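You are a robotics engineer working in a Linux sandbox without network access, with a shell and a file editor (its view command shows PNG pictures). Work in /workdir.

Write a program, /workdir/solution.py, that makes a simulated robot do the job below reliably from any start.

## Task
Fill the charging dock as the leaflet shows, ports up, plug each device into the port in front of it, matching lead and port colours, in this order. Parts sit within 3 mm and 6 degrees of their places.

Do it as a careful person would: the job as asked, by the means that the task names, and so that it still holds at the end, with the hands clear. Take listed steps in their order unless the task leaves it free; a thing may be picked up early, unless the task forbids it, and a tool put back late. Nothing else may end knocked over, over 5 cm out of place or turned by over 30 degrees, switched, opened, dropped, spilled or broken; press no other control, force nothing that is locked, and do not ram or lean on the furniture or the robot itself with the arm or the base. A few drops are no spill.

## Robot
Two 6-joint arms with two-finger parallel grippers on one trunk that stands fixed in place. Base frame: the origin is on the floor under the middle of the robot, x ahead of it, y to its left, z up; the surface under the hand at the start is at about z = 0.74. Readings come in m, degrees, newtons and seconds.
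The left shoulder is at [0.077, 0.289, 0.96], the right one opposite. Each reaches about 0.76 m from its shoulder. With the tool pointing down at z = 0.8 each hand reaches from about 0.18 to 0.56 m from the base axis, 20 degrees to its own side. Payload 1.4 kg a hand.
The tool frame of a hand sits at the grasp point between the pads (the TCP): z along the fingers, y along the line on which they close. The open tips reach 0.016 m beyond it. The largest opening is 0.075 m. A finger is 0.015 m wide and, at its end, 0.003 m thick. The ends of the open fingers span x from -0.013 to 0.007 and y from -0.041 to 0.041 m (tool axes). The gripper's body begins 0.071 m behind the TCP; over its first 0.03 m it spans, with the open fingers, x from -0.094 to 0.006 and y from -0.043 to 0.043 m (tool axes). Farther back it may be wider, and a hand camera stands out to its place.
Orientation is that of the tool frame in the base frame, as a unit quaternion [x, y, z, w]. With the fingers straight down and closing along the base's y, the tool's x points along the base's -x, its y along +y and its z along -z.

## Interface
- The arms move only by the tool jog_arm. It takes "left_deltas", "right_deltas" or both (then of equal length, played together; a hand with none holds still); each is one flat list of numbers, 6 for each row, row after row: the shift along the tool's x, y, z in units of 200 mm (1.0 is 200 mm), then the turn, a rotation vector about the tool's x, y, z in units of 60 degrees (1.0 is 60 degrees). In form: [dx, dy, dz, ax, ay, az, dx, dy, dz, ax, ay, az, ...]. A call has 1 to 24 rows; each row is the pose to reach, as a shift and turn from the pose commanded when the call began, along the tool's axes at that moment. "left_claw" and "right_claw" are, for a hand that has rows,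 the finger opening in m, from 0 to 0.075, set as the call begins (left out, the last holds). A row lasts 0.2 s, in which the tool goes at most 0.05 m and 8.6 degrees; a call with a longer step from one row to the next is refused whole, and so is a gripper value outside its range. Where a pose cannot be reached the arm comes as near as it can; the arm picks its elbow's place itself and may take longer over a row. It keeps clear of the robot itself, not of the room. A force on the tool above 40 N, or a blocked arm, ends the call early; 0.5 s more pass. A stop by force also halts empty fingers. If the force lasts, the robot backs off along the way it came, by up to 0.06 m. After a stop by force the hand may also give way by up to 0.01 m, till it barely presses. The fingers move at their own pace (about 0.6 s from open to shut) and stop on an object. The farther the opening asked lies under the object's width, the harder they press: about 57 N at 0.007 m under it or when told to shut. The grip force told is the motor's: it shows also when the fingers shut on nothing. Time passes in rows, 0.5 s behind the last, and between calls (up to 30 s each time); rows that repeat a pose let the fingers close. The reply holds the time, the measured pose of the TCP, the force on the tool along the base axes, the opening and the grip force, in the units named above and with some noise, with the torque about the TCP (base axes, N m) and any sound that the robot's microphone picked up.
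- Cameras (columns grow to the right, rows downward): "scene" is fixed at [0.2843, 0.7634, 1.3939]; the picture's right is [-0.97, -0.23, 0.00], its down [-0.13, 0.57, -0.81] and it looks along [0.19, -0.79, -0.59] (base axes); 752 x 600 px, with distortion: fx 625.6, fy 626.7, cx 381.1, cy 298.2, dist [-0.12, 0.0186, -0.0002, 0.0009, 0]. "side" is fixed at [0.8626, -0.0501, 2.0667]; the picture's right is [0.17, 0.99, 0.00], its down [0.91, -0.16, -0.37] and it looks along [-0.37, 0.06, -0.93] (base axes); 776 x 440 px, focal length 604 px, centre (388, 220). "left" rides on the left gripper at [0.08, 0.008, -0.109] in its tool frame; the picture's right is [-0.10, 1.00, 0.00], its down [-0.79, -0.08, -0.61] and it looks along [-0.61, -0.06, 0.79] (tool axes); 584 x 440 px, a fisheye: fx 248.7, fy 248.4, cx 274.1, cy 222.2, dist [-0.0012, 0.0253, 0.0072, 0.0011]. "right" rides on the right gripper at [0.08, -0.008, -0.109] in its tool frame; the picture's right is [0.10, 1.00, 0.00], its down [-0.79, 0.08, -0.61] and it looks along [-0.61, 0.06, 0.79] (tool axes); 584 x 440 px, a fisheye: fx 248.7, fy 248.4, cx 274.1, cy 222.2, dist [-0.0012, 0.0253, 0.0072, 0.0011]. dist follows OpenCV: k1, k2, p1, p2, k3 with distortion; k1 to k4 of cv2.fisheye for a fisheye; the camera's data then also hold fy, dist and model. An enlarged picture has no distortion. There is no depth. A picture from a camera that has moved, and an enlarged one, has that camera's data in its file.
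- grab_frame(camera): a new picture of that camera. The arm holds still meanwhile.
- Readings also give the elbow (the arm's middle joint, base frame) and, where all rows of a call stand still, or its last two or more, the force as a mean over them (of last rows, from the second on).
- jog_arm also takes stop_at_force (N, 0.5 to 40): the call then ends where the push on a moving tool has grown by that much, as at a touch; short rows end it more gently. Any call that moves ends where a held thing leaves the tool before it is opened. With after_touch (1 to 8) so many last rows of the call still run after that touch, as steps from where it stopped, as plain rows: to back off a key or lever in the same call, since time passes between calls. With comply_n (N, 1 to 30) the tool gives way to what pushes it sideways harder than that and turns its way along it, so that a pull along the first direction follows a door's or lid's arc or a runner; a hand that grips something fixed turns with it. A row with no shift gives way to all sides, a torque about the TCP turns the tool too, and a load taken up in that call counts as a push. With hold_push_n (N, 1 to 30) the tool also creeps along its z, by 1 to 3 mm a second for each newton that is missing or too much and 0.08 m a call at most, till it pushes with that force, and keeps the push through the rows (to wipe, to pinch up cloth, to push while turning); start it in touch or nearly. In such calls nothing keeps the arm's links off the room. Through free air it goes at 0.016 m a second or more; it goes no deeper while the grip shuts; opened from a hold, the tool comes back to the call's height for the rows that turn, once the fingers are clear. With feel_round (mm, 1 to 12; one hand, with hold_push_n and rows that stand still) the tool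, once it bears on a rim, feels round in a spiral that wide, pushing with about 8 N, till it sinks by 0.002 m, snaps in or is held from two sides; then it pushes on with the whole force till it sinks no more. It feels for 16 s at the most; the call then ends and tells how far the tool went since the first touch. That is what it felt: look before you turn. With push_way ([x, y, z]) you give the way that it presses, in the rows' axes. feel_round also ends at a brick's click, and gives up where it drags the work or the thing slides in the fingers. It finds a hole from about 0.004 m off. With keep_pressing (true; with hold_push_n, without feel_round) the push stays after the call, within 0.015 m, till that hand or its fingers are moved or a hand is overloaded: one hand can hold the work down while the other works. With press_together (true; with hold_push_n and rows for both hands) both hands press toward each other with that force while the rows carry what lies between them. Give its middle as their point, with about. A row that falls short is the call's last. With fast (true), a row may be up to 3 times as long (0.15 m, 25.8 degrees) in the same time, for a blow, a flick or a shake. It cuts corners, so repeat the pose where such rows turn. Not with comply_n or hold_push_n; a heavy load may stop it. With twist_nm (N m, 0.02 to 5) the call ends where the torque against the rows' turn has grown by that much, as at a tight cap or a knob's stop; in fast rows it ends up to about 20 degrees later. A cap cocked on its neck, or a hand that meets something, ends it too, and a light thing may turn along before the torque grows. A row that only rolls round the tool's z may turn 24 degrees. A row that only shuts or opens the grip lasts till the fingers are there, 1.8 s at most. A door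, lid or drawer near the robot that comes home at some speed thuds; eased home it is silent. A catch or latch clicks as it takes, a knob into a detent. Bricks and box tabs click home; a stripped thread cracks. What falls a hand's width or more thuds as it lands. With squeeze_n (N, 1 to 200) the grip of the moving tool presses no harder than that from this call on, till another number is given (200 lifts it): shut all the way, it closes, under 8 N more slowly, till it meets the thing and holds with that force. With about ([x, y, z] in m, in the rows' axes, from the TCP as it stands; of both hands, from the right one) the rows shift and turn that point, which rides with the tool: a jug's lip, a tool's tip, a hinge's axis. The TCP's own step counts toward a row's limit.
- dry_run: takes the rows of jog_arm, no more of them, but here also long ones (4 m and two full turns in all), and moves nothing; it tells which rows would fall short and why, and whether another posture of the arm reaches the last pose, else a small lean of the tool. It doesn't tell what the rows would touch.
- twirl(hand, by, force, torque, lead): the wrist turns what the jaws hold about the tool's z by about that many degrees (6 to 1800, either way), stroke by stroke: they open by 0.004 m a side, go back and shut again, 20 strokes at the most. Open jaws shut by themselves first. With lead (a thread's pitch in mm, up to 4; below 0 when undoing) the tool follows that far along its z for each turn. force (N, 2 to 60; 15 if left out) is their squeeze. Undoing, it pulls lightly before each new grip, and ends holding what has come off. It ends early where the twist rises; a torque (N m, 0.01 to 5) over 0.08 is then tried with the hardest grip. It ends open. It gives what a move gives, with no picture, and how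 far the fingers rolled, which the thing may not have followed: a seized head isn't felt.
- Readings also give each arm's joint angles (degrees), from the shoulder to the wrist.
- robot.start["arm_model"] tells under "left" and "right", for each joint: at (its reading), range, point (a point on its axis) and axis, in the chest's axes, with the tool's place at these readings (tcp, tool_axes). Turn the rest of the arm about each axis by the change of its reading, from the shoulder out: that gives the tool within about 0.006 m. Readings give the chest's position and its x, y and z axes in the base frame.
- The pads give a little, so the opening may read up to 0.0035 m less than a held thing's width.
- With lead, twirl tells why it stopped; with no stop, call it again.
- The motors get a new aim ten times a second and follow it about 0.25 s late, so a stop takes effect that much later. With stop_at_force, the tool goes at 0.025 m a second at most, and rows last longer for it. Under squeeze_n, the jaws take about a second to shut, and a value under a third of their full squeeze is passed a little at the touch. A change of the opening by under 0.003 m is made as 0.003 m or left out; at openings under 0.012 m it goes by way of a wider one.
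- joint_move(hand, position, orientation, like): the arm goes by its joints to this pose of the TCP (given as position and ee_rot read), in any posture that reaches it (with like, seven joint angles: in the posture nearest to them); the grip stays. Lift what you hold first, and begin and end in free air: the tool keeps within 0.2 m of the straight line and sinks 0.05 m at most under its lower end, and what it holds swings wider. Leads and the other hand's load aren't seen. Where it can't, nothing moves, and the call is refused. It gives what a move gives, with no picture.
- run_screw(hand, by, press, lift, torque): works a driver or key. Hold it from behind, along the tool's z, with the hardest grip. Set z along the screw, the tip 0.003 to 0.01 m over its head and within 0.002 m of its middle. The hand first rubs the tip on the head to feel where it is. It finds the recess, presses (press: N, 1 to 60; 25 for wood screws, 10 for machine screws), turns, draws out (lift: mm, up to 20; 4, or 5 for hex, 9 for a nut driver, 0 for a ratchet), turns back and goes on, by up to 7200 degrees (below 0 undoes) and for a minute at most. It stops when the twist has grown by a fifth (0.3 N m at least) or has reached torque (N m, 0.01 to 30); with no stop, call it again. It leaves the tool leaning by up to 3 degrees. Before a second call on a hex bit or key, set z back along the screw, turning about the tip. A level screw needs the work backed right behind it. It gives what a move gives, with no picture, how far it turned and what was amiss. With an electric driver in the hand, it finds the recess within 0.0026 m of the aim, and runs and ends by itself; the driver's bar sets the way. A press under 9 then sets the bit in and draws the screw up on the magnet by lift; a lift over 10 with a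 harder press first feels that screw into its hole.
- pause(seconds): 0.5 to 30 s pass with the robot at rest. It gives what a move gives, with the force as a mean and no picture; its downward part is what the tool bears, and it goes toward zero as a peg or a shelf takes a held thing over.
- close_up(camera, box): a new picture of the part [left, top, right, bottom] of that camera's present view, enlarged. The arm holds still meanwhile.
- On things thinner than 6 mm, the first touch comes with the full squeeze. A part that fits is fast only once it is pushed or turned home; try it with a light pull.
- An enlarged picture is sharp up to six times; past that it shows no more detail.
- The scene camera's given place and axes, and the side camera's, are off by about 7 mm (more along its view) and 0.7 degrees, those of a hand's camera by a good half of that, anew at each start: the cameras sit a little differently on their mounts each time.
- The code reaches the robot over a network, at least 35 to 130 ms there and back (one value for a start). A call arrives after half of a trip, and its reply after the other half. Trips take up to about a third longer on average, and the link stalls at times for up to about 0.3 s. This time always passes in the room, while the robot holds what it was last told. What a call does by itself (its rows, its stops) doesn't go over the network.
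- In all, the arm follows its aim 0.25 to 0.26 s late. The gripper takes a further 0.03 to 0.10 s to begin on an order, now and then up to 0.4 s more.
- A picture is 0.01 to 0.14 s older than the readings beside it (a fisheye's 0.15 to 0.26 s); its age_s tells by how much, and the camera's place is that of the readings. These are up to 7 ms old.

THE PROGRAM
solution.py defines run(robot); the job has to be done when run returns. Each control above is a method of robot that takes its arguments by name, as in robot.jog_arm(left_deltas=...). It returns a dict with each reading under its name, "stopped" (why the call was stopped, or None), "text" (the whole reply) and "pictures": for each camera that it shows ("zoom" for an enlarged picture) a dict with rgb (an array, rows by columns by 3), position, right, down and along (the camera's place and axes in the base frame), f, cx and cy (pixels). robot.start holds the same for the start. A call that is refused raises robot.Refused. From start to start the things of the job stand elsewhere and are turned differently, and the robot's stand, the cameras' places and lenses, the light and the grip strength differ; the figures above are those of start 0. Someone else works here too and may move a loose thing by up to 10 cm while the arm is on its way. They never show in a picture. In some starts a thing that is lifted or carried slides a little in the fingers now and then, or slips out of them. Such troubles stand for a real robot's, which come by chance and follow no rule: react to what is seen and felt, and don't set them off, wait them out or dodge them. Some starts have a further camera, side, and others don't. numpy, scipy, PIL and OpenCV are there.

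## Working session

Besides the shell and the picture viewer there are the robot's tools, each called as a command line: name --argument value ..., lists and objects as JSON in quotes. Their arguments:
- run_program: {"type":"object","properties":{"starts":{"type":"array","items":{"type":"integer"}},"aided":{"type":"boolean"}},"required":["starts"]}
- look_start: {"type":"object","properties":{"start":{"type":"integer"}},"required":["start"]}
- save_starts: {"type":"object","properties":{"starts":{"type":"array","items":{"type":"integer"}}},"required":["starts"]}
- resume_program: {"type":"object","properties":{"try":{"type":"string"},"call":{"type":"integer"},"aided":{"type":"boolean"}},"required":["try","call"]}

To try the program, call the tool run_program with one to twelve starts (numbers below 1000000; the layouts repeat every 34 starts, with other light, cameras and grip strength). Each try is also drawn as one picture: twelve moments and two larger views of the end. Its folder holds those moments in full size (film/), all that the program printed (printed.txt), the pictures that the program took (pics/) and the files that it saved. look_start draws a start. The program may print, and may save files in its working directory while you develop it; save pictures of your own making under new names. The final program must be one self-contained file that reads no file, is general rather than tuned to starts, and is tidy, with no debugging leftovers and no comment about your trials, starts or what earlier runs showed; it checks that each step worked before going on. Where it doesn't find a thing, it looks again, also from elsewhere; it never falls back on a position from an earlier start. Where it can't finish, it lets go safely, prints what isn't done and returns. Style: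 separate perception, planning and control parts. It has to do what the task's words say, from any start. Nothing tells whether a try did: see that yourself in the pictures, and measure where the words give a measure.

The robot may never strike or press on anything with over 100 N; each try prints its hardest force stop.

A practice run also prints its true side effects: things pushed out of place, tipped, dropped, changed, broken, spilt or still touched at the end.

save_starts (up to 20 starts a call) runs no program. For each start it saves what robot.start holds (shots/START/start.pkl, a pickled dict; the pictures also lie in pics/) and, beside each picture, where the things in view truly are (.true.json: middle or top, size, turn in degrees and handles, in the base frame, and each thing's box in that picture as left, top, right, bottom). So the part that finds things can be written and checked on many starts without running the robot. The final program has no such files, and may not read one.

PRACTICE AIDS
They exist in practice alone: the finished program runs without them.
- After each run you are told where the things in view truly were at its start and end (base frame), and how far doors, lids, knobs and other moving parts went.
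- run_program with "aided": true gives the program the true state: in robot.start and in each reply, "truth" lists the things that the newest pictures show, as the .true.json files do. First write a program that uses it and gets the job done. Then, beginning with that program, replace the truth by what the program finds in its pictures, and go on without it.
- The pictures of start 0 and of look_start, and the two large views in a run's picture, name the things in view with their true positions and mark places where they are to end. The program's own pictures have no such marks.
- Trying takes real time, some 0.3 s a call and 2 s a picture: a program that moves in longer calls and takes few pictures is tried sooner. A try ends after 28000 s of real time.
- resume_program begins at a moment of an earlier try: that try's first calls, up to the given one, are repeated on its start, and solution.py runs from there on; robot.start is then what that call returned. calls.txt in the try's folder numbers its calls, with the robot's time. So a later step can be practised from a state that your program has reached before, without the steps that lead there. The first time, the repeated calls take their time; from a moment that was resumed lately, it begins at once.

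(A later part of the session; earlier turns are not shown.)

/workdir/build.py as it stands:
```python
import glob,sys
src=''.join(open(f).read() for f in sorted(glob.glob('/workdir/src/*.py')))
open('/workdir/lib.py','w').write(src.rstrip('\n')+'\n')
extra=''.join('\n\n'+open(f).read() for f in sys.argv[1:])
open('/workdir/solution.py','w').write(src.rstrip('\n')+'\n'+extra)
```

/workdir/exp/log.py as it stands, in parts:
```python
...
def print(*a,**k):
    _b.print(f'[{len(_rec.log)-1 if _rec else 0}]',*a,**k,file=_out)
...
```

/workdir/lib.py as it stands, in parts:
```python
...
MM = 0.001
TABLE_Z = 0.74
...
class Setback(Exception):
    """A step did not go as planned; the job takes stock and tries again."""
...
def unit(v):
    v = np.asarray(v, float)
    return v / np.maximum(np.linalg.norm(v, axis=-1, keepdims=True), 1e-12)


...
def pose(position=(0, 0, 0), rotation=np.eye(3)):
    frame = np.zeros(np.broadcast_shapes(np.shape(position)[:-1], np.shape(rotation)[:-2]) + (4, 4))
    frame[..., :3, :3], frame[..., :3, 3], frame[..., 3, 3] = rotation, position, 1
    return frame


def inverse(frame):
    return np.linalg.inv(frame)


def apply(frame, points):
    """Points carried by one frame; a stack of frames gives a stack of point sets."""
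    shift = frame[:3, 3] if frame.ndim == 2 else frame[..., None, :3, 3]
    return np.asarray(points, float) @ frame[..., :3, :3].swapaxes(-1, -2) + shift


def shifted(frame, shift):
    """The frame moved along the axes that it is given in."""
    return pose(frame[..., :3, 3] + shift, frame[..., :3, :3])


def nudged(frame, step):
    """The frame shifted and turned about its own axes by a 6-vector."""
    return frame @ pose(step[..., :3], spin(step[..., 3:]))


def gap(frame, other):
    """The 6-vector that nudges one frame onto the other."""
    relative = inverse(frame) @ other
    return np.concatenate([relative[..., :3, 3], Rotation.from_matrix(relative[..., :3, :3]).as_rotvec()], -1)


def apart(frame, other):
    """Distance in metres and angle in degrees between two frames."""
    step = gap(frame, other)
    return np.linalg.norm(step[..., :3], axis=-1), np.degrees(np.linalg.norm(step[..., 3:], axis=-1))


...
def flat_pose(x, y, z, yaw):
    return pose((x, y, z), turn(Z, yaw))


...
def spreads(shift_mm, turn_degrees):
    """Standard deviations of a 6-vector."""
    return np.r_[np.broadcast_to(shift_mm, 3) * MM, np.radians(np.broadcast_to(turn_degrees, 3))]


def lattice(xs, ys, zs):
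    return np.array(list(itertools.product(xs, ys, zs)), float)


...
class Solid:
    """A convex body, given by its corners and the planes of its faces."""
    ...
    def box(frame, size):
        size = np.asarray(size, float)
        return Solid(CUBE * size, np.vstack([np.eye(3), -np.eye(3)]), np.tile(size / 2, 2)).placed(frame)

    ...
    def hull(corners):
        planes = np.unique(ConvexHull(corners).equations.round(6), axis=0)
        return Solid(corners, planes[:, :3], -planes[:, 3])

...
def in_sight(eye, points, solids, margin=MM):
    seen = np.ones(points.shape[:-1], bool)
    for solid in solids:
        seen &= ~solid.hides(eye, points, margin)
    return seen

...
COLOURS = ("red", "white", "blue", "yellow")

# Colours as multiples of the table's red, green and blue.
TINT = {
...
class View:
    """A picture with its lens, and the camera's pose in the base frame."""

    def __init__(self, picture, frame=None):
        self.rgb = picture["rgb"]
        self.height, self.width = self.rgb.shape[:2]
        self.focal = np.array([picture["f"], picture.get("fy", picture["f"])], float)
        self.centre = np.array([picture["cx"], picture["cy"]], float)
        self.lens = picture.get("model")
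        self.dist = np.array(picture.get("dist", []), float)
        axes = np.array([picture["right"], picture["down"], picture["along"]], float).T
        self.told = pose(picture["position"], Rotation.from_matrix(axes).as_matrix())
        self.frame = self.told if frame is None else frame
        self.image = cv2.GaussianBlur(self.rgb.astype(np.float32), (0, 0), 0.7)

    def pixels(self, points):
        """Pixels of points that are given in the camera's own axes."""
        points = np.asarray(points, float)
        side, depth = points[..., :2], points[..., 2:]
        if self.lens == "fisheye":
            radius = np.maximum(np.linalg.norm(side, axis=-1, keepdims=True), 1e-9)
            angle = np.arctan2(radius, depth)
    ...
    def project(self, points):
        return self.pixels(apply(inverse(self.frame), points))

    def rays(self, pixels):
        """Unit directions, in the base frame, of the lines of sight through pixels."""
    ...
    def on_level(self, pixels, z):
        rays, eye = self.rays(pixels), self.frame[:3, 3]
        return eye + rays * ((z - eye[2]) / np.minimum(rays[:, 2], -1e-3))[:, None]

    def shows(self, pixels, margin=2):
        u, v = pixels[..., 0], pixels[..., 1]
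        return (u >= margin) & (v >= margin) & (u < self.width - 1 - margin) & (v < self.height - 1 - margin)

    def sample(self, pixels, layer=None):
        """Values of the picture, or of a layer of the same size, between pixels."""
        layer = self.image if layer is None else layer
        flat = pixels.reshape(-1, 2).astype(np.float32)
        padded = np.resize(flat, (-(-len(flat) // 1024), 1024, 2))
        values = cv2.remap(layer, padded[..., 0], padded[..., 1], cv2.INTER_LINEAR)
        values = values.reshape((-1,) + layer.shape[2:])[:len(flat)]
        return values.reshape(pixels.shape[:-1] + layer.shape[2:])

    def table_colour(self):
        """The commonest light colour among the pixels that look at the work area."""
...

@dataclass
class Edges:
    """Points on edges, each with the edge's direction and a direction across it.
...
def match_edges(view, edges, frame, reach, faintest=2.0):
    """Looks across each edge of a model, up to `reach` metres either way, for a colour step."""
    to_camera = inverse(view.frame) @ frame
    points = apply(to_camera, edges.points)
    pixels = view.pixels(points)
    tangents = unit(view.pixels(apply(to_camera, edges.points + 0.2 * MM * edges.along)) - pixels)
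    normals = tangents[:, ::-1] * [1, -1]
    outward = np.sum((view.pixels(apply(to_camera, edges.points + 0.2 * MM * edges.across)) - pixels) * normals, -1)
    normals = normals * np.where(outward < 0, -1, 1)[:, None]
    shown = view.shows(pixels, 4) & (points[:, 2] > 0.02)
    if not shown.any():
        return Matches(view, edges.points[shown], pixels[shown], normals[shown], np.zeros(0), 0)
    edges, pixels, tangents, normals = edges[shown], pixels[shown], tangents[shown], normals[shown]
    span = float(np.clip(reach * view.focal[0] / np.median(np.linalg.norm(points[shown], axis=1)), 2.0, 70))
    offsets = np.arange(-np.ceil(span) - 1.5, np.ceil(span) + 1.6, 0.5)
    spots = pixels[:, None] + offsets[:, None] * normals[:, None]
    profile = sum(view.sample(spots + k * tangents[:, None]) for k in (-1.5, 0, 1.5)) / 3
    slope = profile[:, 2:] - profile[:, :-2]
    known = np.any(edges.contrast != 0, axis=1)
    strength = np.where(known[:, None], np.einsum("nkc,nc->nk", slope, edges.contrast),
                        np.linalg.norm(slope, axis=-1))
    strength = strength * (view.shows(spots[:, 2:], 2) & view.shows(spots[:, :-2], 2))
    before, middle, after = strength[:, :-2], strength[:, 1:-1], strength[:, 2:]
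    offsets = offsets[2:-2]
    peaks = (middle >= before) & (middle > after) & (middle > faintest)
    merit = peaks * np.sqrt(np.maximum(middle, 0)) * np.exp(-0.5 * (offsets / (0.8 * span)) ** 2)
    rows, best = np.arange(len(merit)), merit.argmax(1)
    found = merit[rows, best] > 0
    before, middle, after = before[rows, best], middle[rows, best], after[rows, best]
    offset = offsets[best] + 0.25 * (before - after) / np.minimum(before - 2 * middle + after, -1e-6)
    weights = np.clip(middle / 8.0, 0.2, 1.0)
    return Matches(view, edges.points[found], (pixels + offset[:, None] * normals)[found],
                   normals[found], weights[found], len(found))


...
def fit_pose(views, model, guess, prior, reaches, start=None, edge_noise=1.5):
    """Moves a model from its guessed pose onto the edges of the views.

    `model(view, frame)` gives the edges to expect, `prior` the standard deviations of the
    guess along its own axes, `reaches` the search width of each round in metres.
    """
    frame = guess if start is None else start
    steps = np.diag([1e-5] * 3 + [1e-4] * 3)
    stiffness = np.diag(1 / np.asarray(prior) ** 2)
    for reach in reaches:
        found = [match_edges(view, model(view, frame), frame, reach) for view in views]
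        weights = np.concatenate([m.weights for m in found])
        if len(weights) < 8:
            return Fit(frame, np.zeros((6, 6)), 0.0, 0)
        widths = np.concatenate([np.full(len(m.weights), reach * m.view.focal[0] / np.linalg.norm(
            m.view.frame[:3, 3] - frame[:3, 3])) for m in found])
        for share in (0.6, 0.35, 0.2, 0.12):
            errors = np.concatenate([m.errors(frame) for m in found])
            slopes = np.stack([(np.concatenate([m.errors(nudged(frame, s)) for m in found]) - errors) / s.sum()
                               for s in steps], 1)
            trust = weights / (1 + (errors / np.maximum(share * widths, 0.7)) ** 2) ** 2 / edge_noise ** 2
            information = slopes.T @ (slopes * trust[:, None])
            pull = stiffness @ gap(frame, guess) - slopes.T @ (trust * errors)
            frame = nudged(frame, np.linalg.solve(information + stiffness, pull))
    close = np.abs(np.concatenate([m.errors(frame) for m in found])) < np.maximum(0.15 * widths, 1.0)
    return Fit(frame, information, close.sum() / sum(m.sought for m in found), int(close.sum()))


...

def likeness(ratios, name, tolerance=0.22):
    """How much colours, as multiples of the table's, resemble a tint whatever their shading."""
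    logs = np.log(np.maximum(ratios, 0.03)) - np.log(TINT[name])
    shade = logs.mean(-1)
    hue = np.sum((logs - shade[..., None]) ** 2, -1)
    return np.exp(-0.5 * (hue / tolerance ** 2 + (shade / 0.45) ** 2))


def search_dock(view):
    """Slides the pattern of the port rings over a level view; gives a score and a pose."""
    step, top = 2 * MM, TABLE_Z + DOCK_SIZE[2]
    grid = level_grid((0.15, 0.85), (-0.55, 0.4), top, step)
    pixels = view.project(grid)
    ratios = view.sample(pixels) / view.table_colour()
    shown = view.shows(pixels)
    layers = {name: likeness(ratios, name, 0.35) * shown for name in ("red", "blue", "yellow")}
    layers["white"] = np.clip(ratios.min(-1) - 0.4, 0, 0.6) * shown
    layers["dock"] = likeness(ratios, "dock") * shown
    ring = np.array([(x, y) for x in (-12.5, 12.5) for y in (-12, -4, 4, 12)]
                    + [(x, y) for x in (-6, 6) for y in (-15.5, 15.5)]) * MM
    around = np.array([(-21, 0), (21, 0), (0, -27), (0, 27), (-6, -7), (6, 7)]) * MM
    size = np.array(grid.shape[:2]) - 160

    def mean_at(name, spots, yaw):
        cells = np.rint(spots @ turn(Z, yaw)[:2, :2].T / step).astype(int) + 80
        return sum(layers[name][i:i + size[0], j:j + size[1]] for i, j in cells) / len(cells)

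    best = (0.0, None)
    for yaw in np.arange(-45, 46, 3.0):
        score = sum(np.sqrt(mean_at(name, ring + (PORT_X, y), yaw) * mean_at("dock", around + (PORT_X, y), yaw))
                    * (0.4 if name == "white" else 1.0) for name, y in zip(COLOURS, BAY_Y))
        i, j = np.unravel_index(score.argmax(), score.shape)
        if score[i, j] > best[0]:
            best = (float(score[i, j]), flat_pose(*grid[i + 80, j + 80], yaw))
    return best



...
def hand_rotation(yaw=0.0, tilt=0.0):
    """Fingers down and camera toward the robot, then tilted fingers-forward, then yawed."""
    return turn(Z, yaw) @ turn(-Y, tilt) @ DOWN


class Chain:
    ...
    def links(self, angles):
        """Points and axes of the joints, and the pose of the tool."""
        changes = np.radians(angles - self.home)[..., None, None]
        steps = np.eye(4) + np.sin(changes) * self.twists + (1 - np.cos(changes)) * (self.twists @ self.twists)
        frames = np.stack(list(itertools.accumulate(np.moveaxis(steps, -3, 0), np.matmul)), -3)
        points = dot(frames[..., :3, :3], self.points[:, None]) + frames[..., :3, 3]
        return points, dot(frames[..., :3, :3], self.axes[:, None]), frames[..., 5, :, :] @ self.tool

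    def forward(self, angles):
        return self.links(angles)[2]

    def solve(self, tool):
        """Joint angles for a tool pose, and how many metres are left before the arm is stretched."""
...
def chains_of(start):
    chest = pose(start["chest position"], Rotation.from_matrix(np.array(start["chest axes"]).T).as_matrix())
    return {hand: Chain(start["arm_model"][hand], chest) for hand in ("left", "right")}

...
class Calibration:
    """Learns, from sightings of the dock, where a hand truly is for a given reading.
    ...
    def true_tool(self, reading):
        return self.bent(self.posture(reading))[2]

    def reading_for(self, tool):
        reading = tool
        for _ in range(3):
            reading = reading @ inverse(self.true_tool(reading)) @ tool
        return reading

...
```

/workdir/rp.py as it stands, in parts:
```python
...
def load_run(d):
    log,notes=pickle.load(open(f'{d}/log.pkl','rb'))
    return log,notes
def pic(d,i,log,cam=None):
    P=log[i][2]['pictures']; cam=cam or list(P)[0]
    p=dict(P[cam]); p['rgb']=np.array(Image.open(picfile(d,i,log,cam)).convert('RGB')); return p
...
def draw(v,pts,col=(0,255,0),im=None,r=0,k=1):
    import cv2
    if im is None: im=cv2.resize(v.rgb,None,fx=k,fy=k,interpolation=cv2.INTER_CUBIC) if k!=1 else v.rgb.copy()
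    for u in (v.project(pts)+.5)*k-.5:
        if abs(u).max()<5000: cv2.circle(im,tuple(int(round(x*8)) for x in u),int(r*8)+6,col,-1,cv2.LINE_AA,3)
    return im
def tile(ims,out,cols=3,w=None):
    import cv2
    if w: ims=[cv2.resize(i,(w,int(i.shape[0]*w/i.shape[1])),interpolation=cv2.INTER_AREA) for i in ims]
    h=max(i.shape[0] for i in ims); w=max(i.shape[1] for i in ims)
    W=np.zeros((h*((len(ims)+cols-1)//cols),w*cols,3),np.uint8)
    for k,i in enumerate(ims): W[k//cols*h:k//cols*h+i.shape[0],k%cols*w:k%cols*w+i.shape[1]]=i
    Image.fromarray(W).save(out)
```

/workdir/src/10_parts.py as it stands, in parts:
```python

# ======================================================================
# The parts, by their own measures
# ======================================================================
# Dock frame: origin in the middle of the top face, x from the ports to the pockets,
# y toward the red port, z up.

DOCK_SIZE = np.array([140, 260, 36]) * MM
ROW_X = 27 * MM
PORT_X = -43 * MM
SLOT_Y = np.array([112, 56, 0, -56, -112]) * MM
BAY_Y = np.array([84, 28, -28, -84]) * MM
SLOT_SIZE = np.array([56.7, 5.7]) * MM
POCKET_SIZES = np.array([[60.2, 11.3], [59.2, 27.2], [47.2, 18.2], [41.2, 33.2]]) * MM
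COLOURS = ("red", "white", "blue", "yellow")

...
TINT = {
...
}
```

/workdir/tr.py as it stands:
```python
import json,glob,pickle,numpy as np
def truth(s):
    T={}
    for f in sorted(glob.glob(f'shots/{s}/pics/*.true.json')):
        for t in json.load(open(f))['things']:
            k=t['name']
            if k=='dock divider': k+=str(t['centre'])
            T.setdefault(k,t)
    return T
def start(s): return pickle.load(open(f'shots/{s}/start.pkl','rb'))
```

View /tmp/g.png

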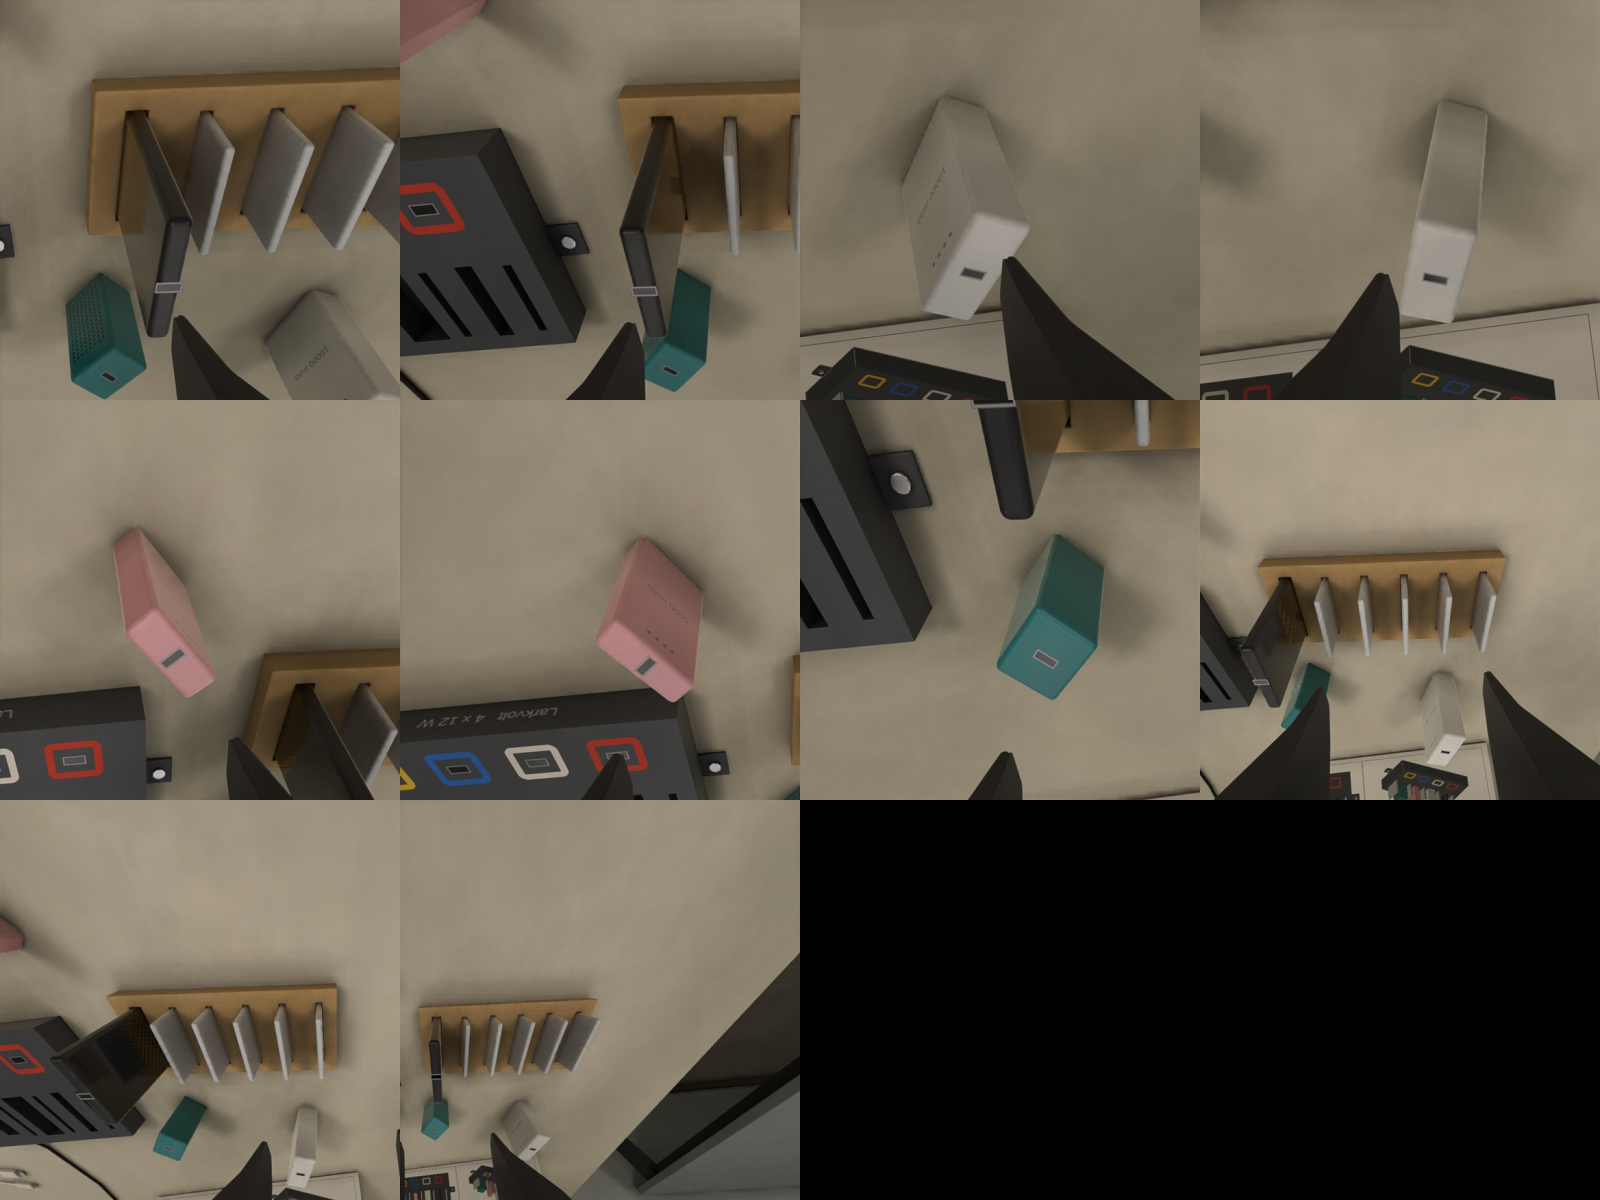

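```bash
cd /workdir && python3 - <<'E'
s=open('src/20_view.py').read()
s=s.replace('''    def __init__(self, picture, frame=None):
        self.rgb = picture["rgb"]''','''    def __init__(self, picture, table=None):
        self.rgb = picture["rgb"]''')
s=s.replace('''        self.frame = self.told if frame is None else frame
        self.image = cv2.GaussianBlur(self.rgb.astype(np.float32), (0, 0), 0.7)
''','''        self.frame = self.told
        self.blockers = []
        self.image = cv2.GaussianBlur(self.rgb.astype(np.float32), (0, 0), 0.7)
        self.table = self.table_colour() if table is None else table

    @property
    def eye(self):
        return self.frame[:3, 3]
''')
s=s.replace('''        rays, eye = self.rays(pixels), self.frame[:3, 3]
        return eye + rays * ((z - eye[2]) / np.minimum(rays[:, 2], -1e-3))[:, None]
''','''        rays = self.rays(pixels)
        return self.eye + rays * ((z - self.eye[2]) / np.minimum(rays[:, 2], -1e-3))[:, None]
''')
s=s.replace('''    def sample(self, pixels, layer=None):''','''    def sees(self, points, others=()):
        """Whether points are in the picture, and hidden neither by the robot nor by other solids."""
        return self.shows(self.project(points)) & in_sight(self.eye, points, [*self.blockers, *others])

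    def sample(self, pixels, layer=None):''')
a=s.index('@dataclass\nclass Edges'); b=s.index('@dataclass\nclass Matches')
s=s[:a]+'''def likeness(ratios, name):
    """How much colours, as multiples of the table's, resemble a tint under some shading."""
    tint = TINTS[name]
    logs = np.log(np.maximum(ratios, 0.02) / tint.ratios)
    shade = logs.mean(-1)
    hue = np.sum((logs - shade[..., None]) ** 2, -1)
    return np.exp(-0.5 * (hue / tint.hue_spread ** 2 + (shade / tint.shade_spread) ** 2))


@dataclass
class Edges:
    """Points on edges, each with the edge's direction and a direction across it.

    `contrast` is the change of colour to expect when crossing that way, zero if unknown.
    `inside` then names the tint that is left behind, if that is known.
    """
    points: np.ndarray
    along: np.ndarray
    across: np.ndarray
    contrast: np.ndarray
    inside: np.ndarray

    @staticmethod
    def line(start, end, across, inside="", outside="", step=2 * MM):
        start, end = np.asarray(start, float), np.asarray(end, float)
        count = max(3, int(np.linalg.norm(end - start) / step))
        points = start + (np.arange(count)[:, None] + 0.5) / count * (end - start)
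        contrast = np.subtract(TINTS[outside].ratios, TINTS[inside].ratios) if outside else np.zeros(3)
        directions = (np.tile(unit(v), (count, 1)) for v in (end - start, across, contrast))
        return Edges(points, *directions, np.full(count, "" if outside else inside, "U12"))

    @staticmethod
    def rectangle(centre, size, inside="", outside="", corner=MM, step=2 * MM):
        """The outline of a level rectangle, short of its corners."""
        sides = []
        for (out, run), sign in itertools.product(((0, 1), (1, 0)), (-1, 1)):
            middle = np.asarray(centre, float) + sign * size[out] / 2 * np.eye(3)[out]
            half = (size[run] / 2 - corner) * np.eye(3)[run]
            sides.append(Edges.line(middle - half, middle + half, sign * np.eye(3)[out], inside, outside, step))
        return Edges.join(sides)

    @staticmethod
    def join(parts):
        return Edges(*(np.concatenate(column) for column in zip(*(vars(part).values() for part in parts))))

    def placed(self, frame):
        rotation = frame[:3, :3].T
        return Edges(apply(frame, self.points), self.along @ rotation, self.across @ rotation, self.contrast, self.inside)

    def __getitem__(self, chosen):
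        return Edges(*(column[chosen] for column in vars(self).values()))


'''+s[b:]
s=s.replace("    shown = view.shows(pixels, 4) & (points[:, 2] > 0.02)\n","    shown = view.shows(pixels, 4) & (points[:, 2] > 0.02) & in_sight(view.eye, apply(frame, edges.points), view.blockers)\n")
s=s.replace('''    rows, best = np.arange(len(merit)), merit.argmax(1)
''','''    for name in set(edges.inside) - {""}:
        own = edges.inside == name
        like = np.pad(likeness(profile[own] / view.table, name), ((0, 0), (3, 3)), "edge")
        merit[own] *= 0.1 + like[:, :-10] * (1 - 0.7 * like[:, 10:])
    rows, best = np.arange(len(merit)), merit.argmax(1)
''')
s=s.replace("m.view.frame[:3, 3] - frame","m.view.eye - frame")
s+='''

def outline(block, eye, step):
    """The silhouette of a block with rounded edges, for an eye given in the block's part frame."""
    inner, sides = block.size / 2 - block.rounding, []
    for run, signs in itertools.product(range(3), itertools.product((-1, 1), repeat=2)):
        along, corner = np.eye(3)[run], np.roll(np.r_[0, signs], run)
        middle = block.centre + corner * inner
        across = unit(np.cross(along, eye - middle))
        across = across * np.sign(across @ corner)
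        if np.all(across * corner >= 0):
            middle, half = middle + block.rounding * across, along * (inner[run] - 0.3 * MM)
            sides.append(Edges.line(middle - half, middle + half, across, block.tint, step=step))
    return Edges.join(sides)


def shape_edges(shape, view, frame, others=()):
    """The edges of a part that a view should show, with other solids standing around."""
    eye = apply(inverse(frame), view.eye)
    parts = []
    for block in shape.blocks:
        edges = outline(block, eye, shape.size.max() / 45)
        rest = [other.solid() for other in shape.blocks if other is not block]
        parts.append(edges[in_sight(eye, edges.points, rest, 0.0)])
    if shape.has_port and eye[2] > shape.size[2] + 10 * MM:
        parts.append(Edges.rectangle(shape.size[2] * Z, SOCKET_RIM, corner=0.7 * MM, step=MM))
    edges = Edges.join(parts)
    return edges[in_sight(view.eye, apply(frame, edges.points), others, -0.5 * MM)]
'''
open('src/20_view.py','w').write(s)
s=open('src/30_dock.py').read()
a=s.index('def likeness'); b=s.index('def search_dock')
s=s[:a]+s[b:]
s=s.replace("view.table_colour()","view.table").replace("likeness(ratios, name, 0.35)","likeness(ratios, name)")
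open('src/30_dock.py','w').write(s)
s=open('src/10_parts.py').read()
s=s[:s.index('# Colours as')]+'''SOCKET_RIM = np.array([5.4, 11.2]) * MM


@dataclass
class Tint:
    """A colour as multiples of the table's red, green and blue, and how far its logarithms stray."""
    ratios: tuple
    hue_spread: float = 0.22
    shade_spread: float = 0.45


TINTS = {
    "table": Tint((1.0, 1.0, 1.0), 0.04), "dock": Tint((0.43, 0.47, 0.58)), "hole": Tint((0.15, 0.16, 0.2)),
    "red": Tint((1.05, 0.38, 0.36), 0.35), "white": Tint((1.1, 1.15, 1.3), 0.06),
    "blue": Tint((0.3, 0.62, 1.25), 0.35), "yellow": Tint((1.15, 1.0, 0.38), 0.35),
    "teal": Tint((0.3, 0.65, 0.75), 0.3), "pink": Tint((1.05, 0.8, 0.95), 0.12), "grey": Tint((0.8, 0.85, 0.97), 0.06),
    "black": Tint((0.3, 0.32, 0.38), 0.25), "wood": Tint((0.95, 0.75, 0.5), 0.15), "finger": Tint((0.3, 0.3, 0.33)),
}


@dataclass
class Block:
    """A box with rounded edges."""
    centre: np.ndarray
    size: np.ndarray
    rounding: float
    tint: str

    @staticmethod
    def upright(x, y, low, high, rounding, tint):
        """A block on the z axis; measures in millimetres."""
        return Block(np.array([0, 0, low + high]) / 2 * MM, np.array([x, y, high - low]) * MM, rounding * MM, tint)

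    def solid(self):
        return Solid.box(pose(self.centre), self.size)


@dataclass(eq=False)
class Shape:
    """A loose part. Its frame sits at the end that goes in first, with the dock's axes when it is in place."""
    name: str
    blocks: list
    has_port: bool = False

    @property
    def body(self):
        return self.blocks[0]

    @property
    def size(self):
        return np.r_[self.body.size[:2], self.body.centre[2] + self.body.size[2] / 2]

    def solid(self, frame):
        return Solid.box(frame @ pose(self.size[2] / 2 * Z), self.size)

    def skin(self):
        """Points all over the part's edges and faces."""
        points = lattice(*(np.linspace(-0.5, 0.5, int(extent / (9 * MM)) + 2) for extent in self.size))
        return (points[np.abs(points).max(1) == 0.5] + 0.5 * Z) * self.size


DIVIDER = Shape("divider", [Block.upright(56, 5, 0, 60, 1.5, "grey")])
DEVICES = (
    Shape("phone", [Block.upright(59, 10, 0, 124, 2, "black")], True),
    Shape("big battery pack", [Block.upright(58, 26, 0, 104, 2, "white")], True),
    Shape("slim battery pack", [Block.upright(46, 17, 0, 92, 2, "pink")], True),
    Shape("speaker", [Block.upright(40, 32, 0, 80, 2, "teal")], True),
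)
WIDE_PLUGS = tuple(Shape(f"wide {colour} plug", [Block.upright(9, 17, 9, 35, 1.2, colour),
                                                 Block.upright(4.5, 12, 0, 9, 0.3, "")]) for colour in COLOURS)
NARROW_PLUGS = tuple(Shape(f"narrow {colour} plug", [Block.upright(8, 13, 7, 32, 1.2, colour),
                                                     Block.upright(2.8, 8.4, 0, 7, 0.3, "")]) for colour in COLOURS)


# The gripper, in the tool frame: a finger's reach toward -x and its thickness at each z, in millimetres.
FINGER_Z, FINGER_BACK, FINGER_THICKNESS = (-71, -62, -12, 15.5), (-94, -85, -31, -5), (28, 28, 7.7, 3)
FINGER_FRONT = 6
PALM = Solid.box(pose((-0.044, 0, -0.086)), (0.1, 0.1, 0.03))


def finger_section(z, opening, across=2):
    """Points around both fingers at one depth."""
    xs = np.linspace(np.interp(z, FINGER_Z, FINGER_BACK), FINGER_FRONT, across)
    points = lattice(xs, (0, np.interp(z, FINGER_Z, FINGER_THICKNESS)), [z]) * MM + opening / 2 * Y
    return points, points * (1, -1, 1)


def gripper_solids(opening):
    sections = [finger_section(z, opening) for z in FINGER_Z]
    return [PALM] + [Solid.hull(np.vstack([section[side] for section in chosen]))
                     for side in (0, 1) for chosen in (sections[:3], sections[2:])]
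'''
open('src/10_parts.py','w').write(s)
E
cat > src/32_fingers.py <<'E'


def finger_edges(opening):
    """The outline of the fingers as their own camera sees it, in the tool frame."""
    strokes = [([(4.7, 0.1, 15.3), (-5.1, 0, 14.95), (-17.7, 0, 0.9), (-34.7, 1.15, -18)], -Y),
               ([(5.8, 2.9, 15), (6, 7.65, -12.4), (6.2, 14.9, -30)], Y),
               ([(5.4, 0.25, 14.93), (6.2, 2.4, 15.15)], Z)]
    parts = []
    for (corners, across), mirror in itertools.product(strokes, ((1, 1, 1), (1, -1, 1))):
        corners = (np.array(corners) * MM + opening / 2 * Y) * mirror
        for start, end in zip(corners, corners[1:]):
            trim = 0.1 * (end - start)
            parts.append(Edges.line(start + trim, end - trim, across * mirror, "finger", "table",
                                    np.linalg.norm(end - start) / 14))
    return Edges.join(parts)
E
cat > src/54_plan.py <<'E'


# ======================================================================
# Planning: keeping clear
# ======================================================================

NO_LOAD = np.zeros((0, 3))


def hand_spheres(opening):
    """Centres and radii of spheres that cover the hand, with more to spare away from the fingertips."""
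    groups = []
    for z in (15.5, 11, 6, 0, -6, -12, -19, -27, -35, -44, -53, -62, -71):
        points = np.vstack(finger_section(z, opening, 3 + int((16 - z) / 12)))
        groups.append((points / MM, np.clip((10 - z) / 12, 0, 5)))
    groups += [(lattice((-80, -56, -32, -8), (-36, -12, 12, 36), [-86]), 22), (lattice([-44], [0], (-120, -150, -185)), 40),
               (lattice(range(0, 80, 13), (-5, 5), [-118]), 10), (lattice([87], (-9, 9), [-118]), 19)]
    return (np.vstack([points for points, _ in groups]) * MM,
            np.concatenate([np.full(len(points), radius) for points, radius in groups]) * MM)


class Planner:
    """Tests poses of one arm against the things around it and finds ways between them."""

    MARGIN = 16 * MM
    EFFORT = np.array([1.0, 0.8, 0.6, 0.5, 0.5, 0.35])

    def __init__(self, chain, calibration):
        self.chain, self.calibration = chain, calibration
        self.random = np.random.default_rng(0)

    def slack(self, tools):
        return self.chain.slack(self.calibration.reading_for(tools))

    def clearance(self, tools, solids, opening, load=NO_LOAD):
        """How far the arm and its load stay from the table and the solids, for a stack of poses."""
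        hand, radii = hand_spheres(opening)
        joints, axes, _ = self.chain.links(self.chain.solve(tools)[0])
        forearm = joints[:, 2:3] + np.linspace(0.4, 1, 4)[:, None] * (joints[:, 3:4] - joints[:, 2:3])
        crossing = (tools @ self.chain.crossing)[:, None, :3]
        motor = crossing + 0.06 * unit(crossing - joints[:, 3:4] - 0.074 * tools[:, None, :3, 2] * 0) * 0 + 0.06 * self.chain.side * axes[:, 4:5]
        centres = np.concatenate([apply(tools, np.vstack([hand, load])), forearm, motor], 1)
        radii = np.broadcast_to(np.r_[radii, np.zeros(len(load)), np.full(5, 0.047)], centres.shape[:2])
        room = centres[..., 2] - TABLE_Z - radii
        for solid in solids:
            low, high = solid.corners.min(0), solid.corners.max(0)
            near = np.maximum(low - centres, centres - high).max(-1) < radii + 2 * self.MARGIN
            room[near] = np.minimum(room[near], solid.distance(centres[near]) - radii[near])
        return np.minimum(room.min(1), 2 * self.MARGIN)

    def sweep(self, start, goal, step, degrees):
        """Tool poses on the straight way between two sets of joint angles, without the first."""
        coarse = self.chain.forward(np.linspace(start, goal, 13))
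        distance, angle = apart(coarse[:-1], coarse[1:])
        count = int(12 * max(distance.max() / step, angle.max() / degrees)) + 1
        return self.chain.forward(np.linspace(start, goal, count + 1)[1:])

    def route(self, start, goal, solids, opening, load=NO_LOAD):
        """Joint angles of the corners of a free way between two tool poses."""
        ends = np.array([start, goal])
        tight = self.clearance(ends, solids, opening, load)
        end_angles, end_slack = self.chain.solve(ends)[0], self.slack(ends).min()

        def free(a, b):
            tools = self.sweep(a, b, 12 * MM, 4.0)
            reach = [distance + 0.002 * angle for distance, angle in (apart(end, tools) for end in ends)]
            needed = np.minimum(self.MARGIN, np.min(tight[:, None] + 0.15 * np.array(reach), 0)) - 1.5 * MM
            return (self.slack(tools).min() > min(1.0, end_slack - 0.5)
                    and np.all(self.clearance(tools, solids, opening, load) > needed))

        if free(*end_angles):
            return end_angles
        for scatter in (0.6, 1.0, 1.5, 1.5):
            nodes = np.vstack([end_angles, self.stopovers(ends, scatter, solids, opening, load)])
            cost = np.linalg.norm((nodes[:, None] - nodes) * self.EFFORT, axis=-1) + 8.0
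            cost[0, 1] = cost[1, 0] = 0
            known = set()
            for _ in range(120):
                lengths, before = dijkstra(cost, indices=1, return_predecessors=True)
                if np.isinf(lengths[0]):
                    break
                path = [0]
                while path[-1] != 1:
                    path.append(before[path[-1]])
                for a, b in zip(path, path[1:]):
                    if (a, b) not in known and not free(nodes[a], nodes[b]):
                        cost[a, b] = cost[b, a] = 0
                        break
                    known.add((a, b))
                else:
                    return nodes[path]
        raise Setback("no free way for the arm")

    def stopovers(self, ends, scatter, solids, opening, load):
        """Free postures above both ends of a way and around its middle."""
        lifts = lattice((0, -0.03, -0.07), [0], (0.025, 0.05, 0.09, 0.14))
        above = np.concatenate([shifted(end, lifts) for end in ends])
        a, b = self.chain.solve(ends)[0]
        angles = a + self.random.random((260, 1)) * (b - a)
        angles += scatter * (self.random.normal(size=(260, 6)) * (8, 12, 14, 18, 10, 18) + (0, -10, 0, -8, 0, 0))
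        tools = np.concatenate([above, self.chain.forward(np.clip(angles, *self.chain.limits.T))])
        tools = tools[self.slack(tools) > 3]
        return self.chain.solve(tools[self.clearance(tools, solids, opening, load) > self.MARGIN][:70])[0]
E
python3 - <<'E'
import sys; sys.path.insert(0,'/workdir')
exec(open('/workdir/build.py').read())
from lib import *
from tr import start
np.set_printoptions(precision=2,suppress=True)
for h,c in chains_of(start(0)).items():
    T=pose((.4,c.side*.29,.9),hand_rotation(0,0)); p,a,_=c.links(c.solve(T)[0]); print(h,p,a,T@c.crossing)
E
```

```text
left [[0.06 0.3  0.92]
 [0.08 0.3  0.96]
 [0.2  0.3  1.2 ]
 [0.44 0.29 1.14]
 [0.48 0.29 1.07]
 [0.44 0.29 1.03]] [[ 0.    0.   -1.  ]
 [ 0.03  1.    0.  ]
 [ 0.03  1.    0.  ]
 [ 0.03  1.   -0.  ]
 [ 1.   -0.03 -0.  ]
 [-0.   -0.    1.  ]] [0.44 0.29 1.07 1.  ]
right [[ 0.06 -0.3   0.92]
 [ 0.08 -0.3   0.96]
 [ 0.2  -0.3   1.2 ]
 [ 0.44 -0.29  1.14]
 [ 0.48 -0.29  1.07]
 [ 0.44 -0.29  1.03]] [[ 0.    0.    1.  ]
 [-0.03  1.    0.  ]
 [-0.03  1.    0.  ]
 [-0.03  1.    0.  ]
 [-1.   -0.03  0.  ]
 [ 0.   -0.   -1.  ]] [ 0.44 -0.29  1.07  1.  ]
```

```bash
cd /workdir && python3 - <<'E'
s=open('src/54_plan.py').read()
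s=s.replace('''        crossing = (tools @ self.chain.crossing)[:, None, :3]
        motor = crossing + 0.06 * unit(crossing - joints[:, 3:4] - 0.074 * tools[:, None, :3, 2] * 0) * 0 + 0.06 * self.chain.side * axes[:, 4:5]
''','''        motor = (tools @ self.chain.crossing)[:, None, :3] + 0.06 * self.chain.side * axes[:, 4:5]
''')
open('src/54_plan.py','w').write(s)
E
cat > src/70_arm.py <<'E'


# ======================================================================
# Control: one arm
# ======================================================================

ROW_UNITS = np.r_[[0.2] * 3, [np.radians(60)] * 3]
WIDE_OPEN = 0.075


class Arm:
    """Moves one arm to true poses and takes pictures with its camera."""

    def __init__(self, robot, name, chain):
        self.robot, self.name, self.chain = robot, name, chain
        self.lens = View(robot.start["pictures"][name])
        self.calibration = Calibration(chain, inverse(chain.tool) @ self.lens.told)
        self.planner = Planner(chain, self.calibration)
        self.table = self.lens.table
        self.take(robot.start)
        self.command = self.reading
        self.load = NO_LOAD

    def take(self, reply):
        rotation = Rotation.from_quat(reply[f"{self.name}_ee_rot"]).as_matrix()
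        self.reading = pose(reply[f"{self.name}_position"], rotation)
        self.opening = float(np.clip(reply[f"{self.name}_width"], 0, WIDE_OPEN))
        self.force = np.array(reply[f"{self.name}_ft_force"])

    @property
    def tool(self):
        """Where the tool truly is."""
        return self.calibration.true_tool(self.reading)

    @property
    def aim(self):
        """Where the tool would be if nothing held it back."""
        return self.calibration.true_tool(self.command)

    def play(self, tools, rest=1, claw=None, **options):
        """Runs through true poses, one a row. Tells whether it got to the end; a hard knock is a setback."""
        readings = self.calibration.reading_for(np.concatenate([tools] + [tools[-1:]] * rest))
        if claw is not None:
            options[f"{self.name}_claw"] = float(np.clip(claw, 0, WIDE_OPEN))
        for rows in np.array_split(readings, -(-len(readings) // 24)):
            deltas = (gap(self.command, rows) / ROW_UNITS).ravel().tolist()
            try:
                reply = self.robot.jog_arm(**{f"{self.name}_deltas": deltas}, **options)
            except self.robot.Refused as refusal:
                raise Setback(f"the {self.name} arm refused a move: {refusal}") from None
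            self.take(reply)
            self.command = rows[-1]
            if reply["stopped"] or "out of reach" in reply["text"]:
                self.command = self.reading
                if reply["stopped"] and "as much as was asked" in reply["stopped"]:
                    return False
                raise Setback(f"the {self.name} arm was stopped: {reply['stopped'] or 'out of reach'}")
        return True

    def slide(self, tool, step=12 * MM, **options):
        """Goes straight to a pose."""
        return self.play(line(self.aim, tool, step), **options)

    def travel(self, tool, solids, pace=1.0):
        """Goes to a pose by a free way."""
        corners = self.planner.route(self.aim, tool, solids, self.opening, self.load)
        legs = [self.planner.sweep(a, b, pace * 42 * MM, pace * 7.5) for a, b in zip(corners, corners[1:])]
        self.play(np.concatenate([np.concatenate([leg, leg[-1:]]) for leg in legs]))
        distance, angle = apart(self.command, self.reading)
        if distance > 4 * MM or angle > 0.8:
            self.command = self.reading
            self.slide(tool)

    def settle(self, tool, tolerance=0.6 * MM):
        """Shakes the joints' friction off around a pose close by, till the readings agree with it."""
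        swing = np.array([1.5, -1.2, 0.9, -0.6, 0.3, 0])[:, None] * MM * np.ones(3)
        for _ in range(3):
            self.play(np.concatenate([line(self.aim, tool), shifted(tool, swing)]), rest=0)
            if apart(self.command, self.reading)[0] < tolerance:
                return
            self.command = nudged(self.command, 0.7 * gap(self.command, self.reading))

    def set_fingers(self, opening, **options):
        self.play(self.aim[None], rest=3, claw=opening, **options)

    def posed(self, picture):
        view = View(picture, self.table)
        self.reading = view.told @ inverse(self.calibration.nominal_mount)
        view.frame = self.tool @ self.calibration.mount
        view.blockers = [solid.placed(self.tool) for solid in gripper_solids(self.opening)]
        return view

    def glance(self):
        """A wide picture."""
        return self.posed(self.robot.grab_frame(camera=self.name)["pictures"][self.name])

    def look(self, points, margin=6):
        """A close picture of some points, as far as the camera covers them."""
        self.lens.frame = self.tool @ self.calibration.mount
        box = self.lens.box_around(points, margin)
        return self.posed(self.robot.close_up(camera=self.name, box=box)["pictures"]["zoom"])

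    def lens_at(self, tool):
        """The wide camera as it would be at a pose, for telling what it would see."""
        self.lens.frame = tool @ self.calibration.mount
        self.lens.blockers = [solid.placed(tool) for solid in gripper_solids(self.opening)]
        return self.lens
E
python3 - <<'E'
s=open('/workdir/src/20_view.py').read()
s=s.replace('''    def sample(self, pixels, layer=None):''','''    def box_around(self, points, margin):
        """The part of the picture that holds some points, no smaller than enlarging is worth."""
        pixels = self.project(points)
        pixels = pixels[pixels[:, 0] > -1e3]
        if not len(pixels):
            raise Setback("the camera looks the wrong way")
        size = np.array([self.width, self.height]) - 1
        low, high = np.clip(pixels.min(0) - margin, 0, size), np.clip(pixels.max(0) + margin, 0, size)
        half = np.maximum((high - low) / 2, 42)
        middle = np.clip((low + high) / 2, half, size - half)
        return [int(value) for value in np.r_[middle - half, middle + half]]

    def sample(self, pixels, layer=None):''')
open('/workdir/src/20_view.py','w').write(s)
E
python3 build.py; cat > an9.py <<'E'
from rp import *
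from lib import *
np.set_printoptions(linewidth=200,suppress=True,precision=2)
N={'small phone':DEVICES[0],'big battery pack':DEVICES[1],'slim battery pack':DEVICES[2],'pocket speaker':DEVICES[3]}
ims=[]; tops=[]; COL={}
for s in (0,2,9,16,25,33):
    d=f'runs/007_start{s}'; log,notes=load_run(d); tab=View(pic(d,0,log,'left')).table
    for nm,S in N.items():
        V=[]
        for n in notes:
            if n[0]=='thing' and n[1]['name']==nm:
                v=View(pic(d,n[2],log),tab); v.frame=n[3]; t=n[1]; V.append(v)
                m=[x for x in notes if x[0]=='finger' and x[1]=='left'][0][4]
                v.blockers=[b.placed(v.frame@inverse(m)) for b in gripper_solids(.075)]
        if not V: continue
        G=flat_pose(*t['centre'][:2],t['foot_top_z'][0],t['yaw']+90)
        for v in V:
            f=fit_pose([v],lambda v,F:shape_edges(S,v,F),G,spreads([10,10,2],[.5,.5,8]),[8*MM,5*MM,3*MM,2*MM,1*MM,.7*MM])
            print(s,nm[:8],gap(G,f.frame)*np.r_[[1000]*3,[57.3]*3],round(f.support,2),f.count)
            if s in(9,25): ims.append(draw(v,apply(f.frame,shape_edges(S,v,f.frame).points)))
            g=lattice(np.arange(-20,20,.125),np.arange(-20,20,.125),[S.size[2]*1000])*MM
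            tops.append(v.sample(v.project(apply(f.frame,g))).reshape(320,320,3).astype(np.uint8))
            P=apply(f.frame,(S.skin()-S.size[2]/2*Z)*.8+S.size[2]/2*Z); P=P[v.sees(P)]
            COL.setdefault(nm,[]).append(v.sample(v.project(P))/tab)
for k,c in COL.items():
    L=np.log(np.concatenate(c)); sh=L.mean(1); hue=L-sh[:,None]; print(k,np.exp(np.median(hue,0)+np.median(sh)),'shade',np.percentile(sh-np.median(sh),[5,25,75,95]),'hue',np.percentile(np.linalg.norm(hue-np.median(hue,0),axis=1),[50,75,90]))
tile(ims[:12],'/tmp/f.png',4,480); tile(tops[:8],'/tmp/g.png',4)
E
python3 an9.py
```

```text
0 small ph [ 2.83  1.21 -2.93  0.3  -0.69  0.97] 0.77 120
0 small ph [ 0.39 -0.49 -0.99 -0.06 -0.29 -0.83] 0.84 127
0 big batt [-0.99  1.14 -1.82  0.09  0.36 -0.41] 0.95 167
0 big batt [-1.42  1.49 -2.85  0.1   0.01 -0.62] 0.91 160
0 slim bat [ 1.24  2.84 -2.66  0.12 -0.04  1.73] 0.88 134
0 slim bat [ 2.15  0.22 -1.67  0.17 -0.18  0.67] 0.83 134
0 pocket s [-2.83  0.38 -2.56  0.22 -0.04  0.35] 0.88 156
0 pocket s [-3.08  1.29 -3.87  0.03  0.33 -1.61] 0.86 153
2 small ph [ 1.04  1.44 -0.76  0.3  -0.03  1.6 ] 0.57 85
2 small ph [ 2.42 -1.91 -0.13 -0.03 -0.22 -1.1 ] 0.71 111
2 big batt [ 1.5  -0.93 -2.81 -0.2   0.08 -0.28] 0.96 169
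2 big batt [-0.58 -1.52 -2.44 -0.31  0.05 -0.38] 0.85 149
2 slim bat [-0.96 -0.06 -2.61 -0.21  0.15  0.07] 0.94 153
2 slim bat [-1.37 -0.89 -3.41 -0.12 -0.17  0.44] 0.89 144
2 pocket s [ 0.66  4.98 -2.99  0.12  0.1   0.04] 0.88 156
9 small ph [ 1.8   0.85 -1.87  0.15 -0.59  1.14] 0.78 118
9 small ph [ 1.64 -1.32 -2.27 -0.18 -0.62 -0.6 ] 0.83 129
9 big batt [ 0.8   1.4  -3.18 -0.13  0.46  0.57] 0.89 148
9 big batt [-0.2   0.31 -0.5   0.18 -0.37 -0.03] 0.92 158
9 slim bat [-0.68  0.76 -2.78  0.36  0.35 -0.44] 0.83 135
9 slim bat [ 0.28  0.57 -3.16  0.24 -0.06 -0.35] 0.8 129
9 pocket s [-1.2  -0.61 -3.38 -0.02 -0.17  0.94] 0.92 164
16 small ph [ 4.54  3.33 -3.07  0.46 -0.8  -0.56] 0.79 118
16 small ph [ 2.36 -1.14 -1.74  0.05 -0.33 -1.29] 0.84 126
16 slim bat [ 0.06 -1.27 -3.28 -0.4   0.19 -0.52] 0.9 145
16 slim bat [ 0.02 -0.7  -2.65 -0.37 -0.23  0.27] 0.9 146
16 pocket s [ 1.06  3.39 -5.07  0.22  0.11 -0.28] 0.82 146
16 pocket s [ 1.17 -0.04 -3.02  0.05 -0.21  2.1 ] 0.77 137
25 small ph [ 4.06  4.   -3.35  0.82 -0.98  0.28] 0.71 111
25 small ph [-0.29  0.48 -0.5   0.28 -0.13 -1.14] 0.74 112
25 big batt [-0.49 -1.55 -1.18 -0.52  0.06 -0.63] 0.95 167
25 big batt [-0.68 -1.48 -2.25 -0.34  0.06 -0.49] 0.86 151
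25 slim bat [-1.52 -0.76 -1.39  0.06  0.12 -0.4 ] 0.85 138
33 small ph [ 3.44  1.97 -2.39  0.03 -0.53  1.04] 0.9 133
33 small ph [ 4.39 -2.58 -3.37 -0.36 -0.86  0.04] 0.83 130
33 big batt [ 1.46  1.38 -0.42  0.13 -0.33  0.42] 0.82 144
33 slim bat [-0.74 -0.67 -2.34  0.15  0.44 -0.21] 0.92 149
33 slim bat [-1.18  1.23 -3.91  0.24  0.31 -1.58] 0.81 131
33 pocket s [ 2.63  3.13 -4.58 -0.01  0.08 -0.02] 0.92 161
33 pocket s [ 3.49 -0.51 -3.18 -0.2  -0.34 -0.12] 0.92 163
small phone [0.37 0.36 0.34] shade [-0.42 -0.23  0.25  0.65] hue [0.12 0.3  0.36]
big battery pack [1.03 1.05 1.1 ] shade [-0.36 -0.22  0.11  0.31] hue [0.03 0.05 0.06]
slim battery pack [0.98 0.75 0.84] shade [-0.21 -0.08  0.12  0.24] hue [0.03 0.05 0.07]
pocket speaker [0.32 0.59 0.65] shade [-0.36 -0.16  0.15  0.38] hue [0.1  0.24 0.39]
```

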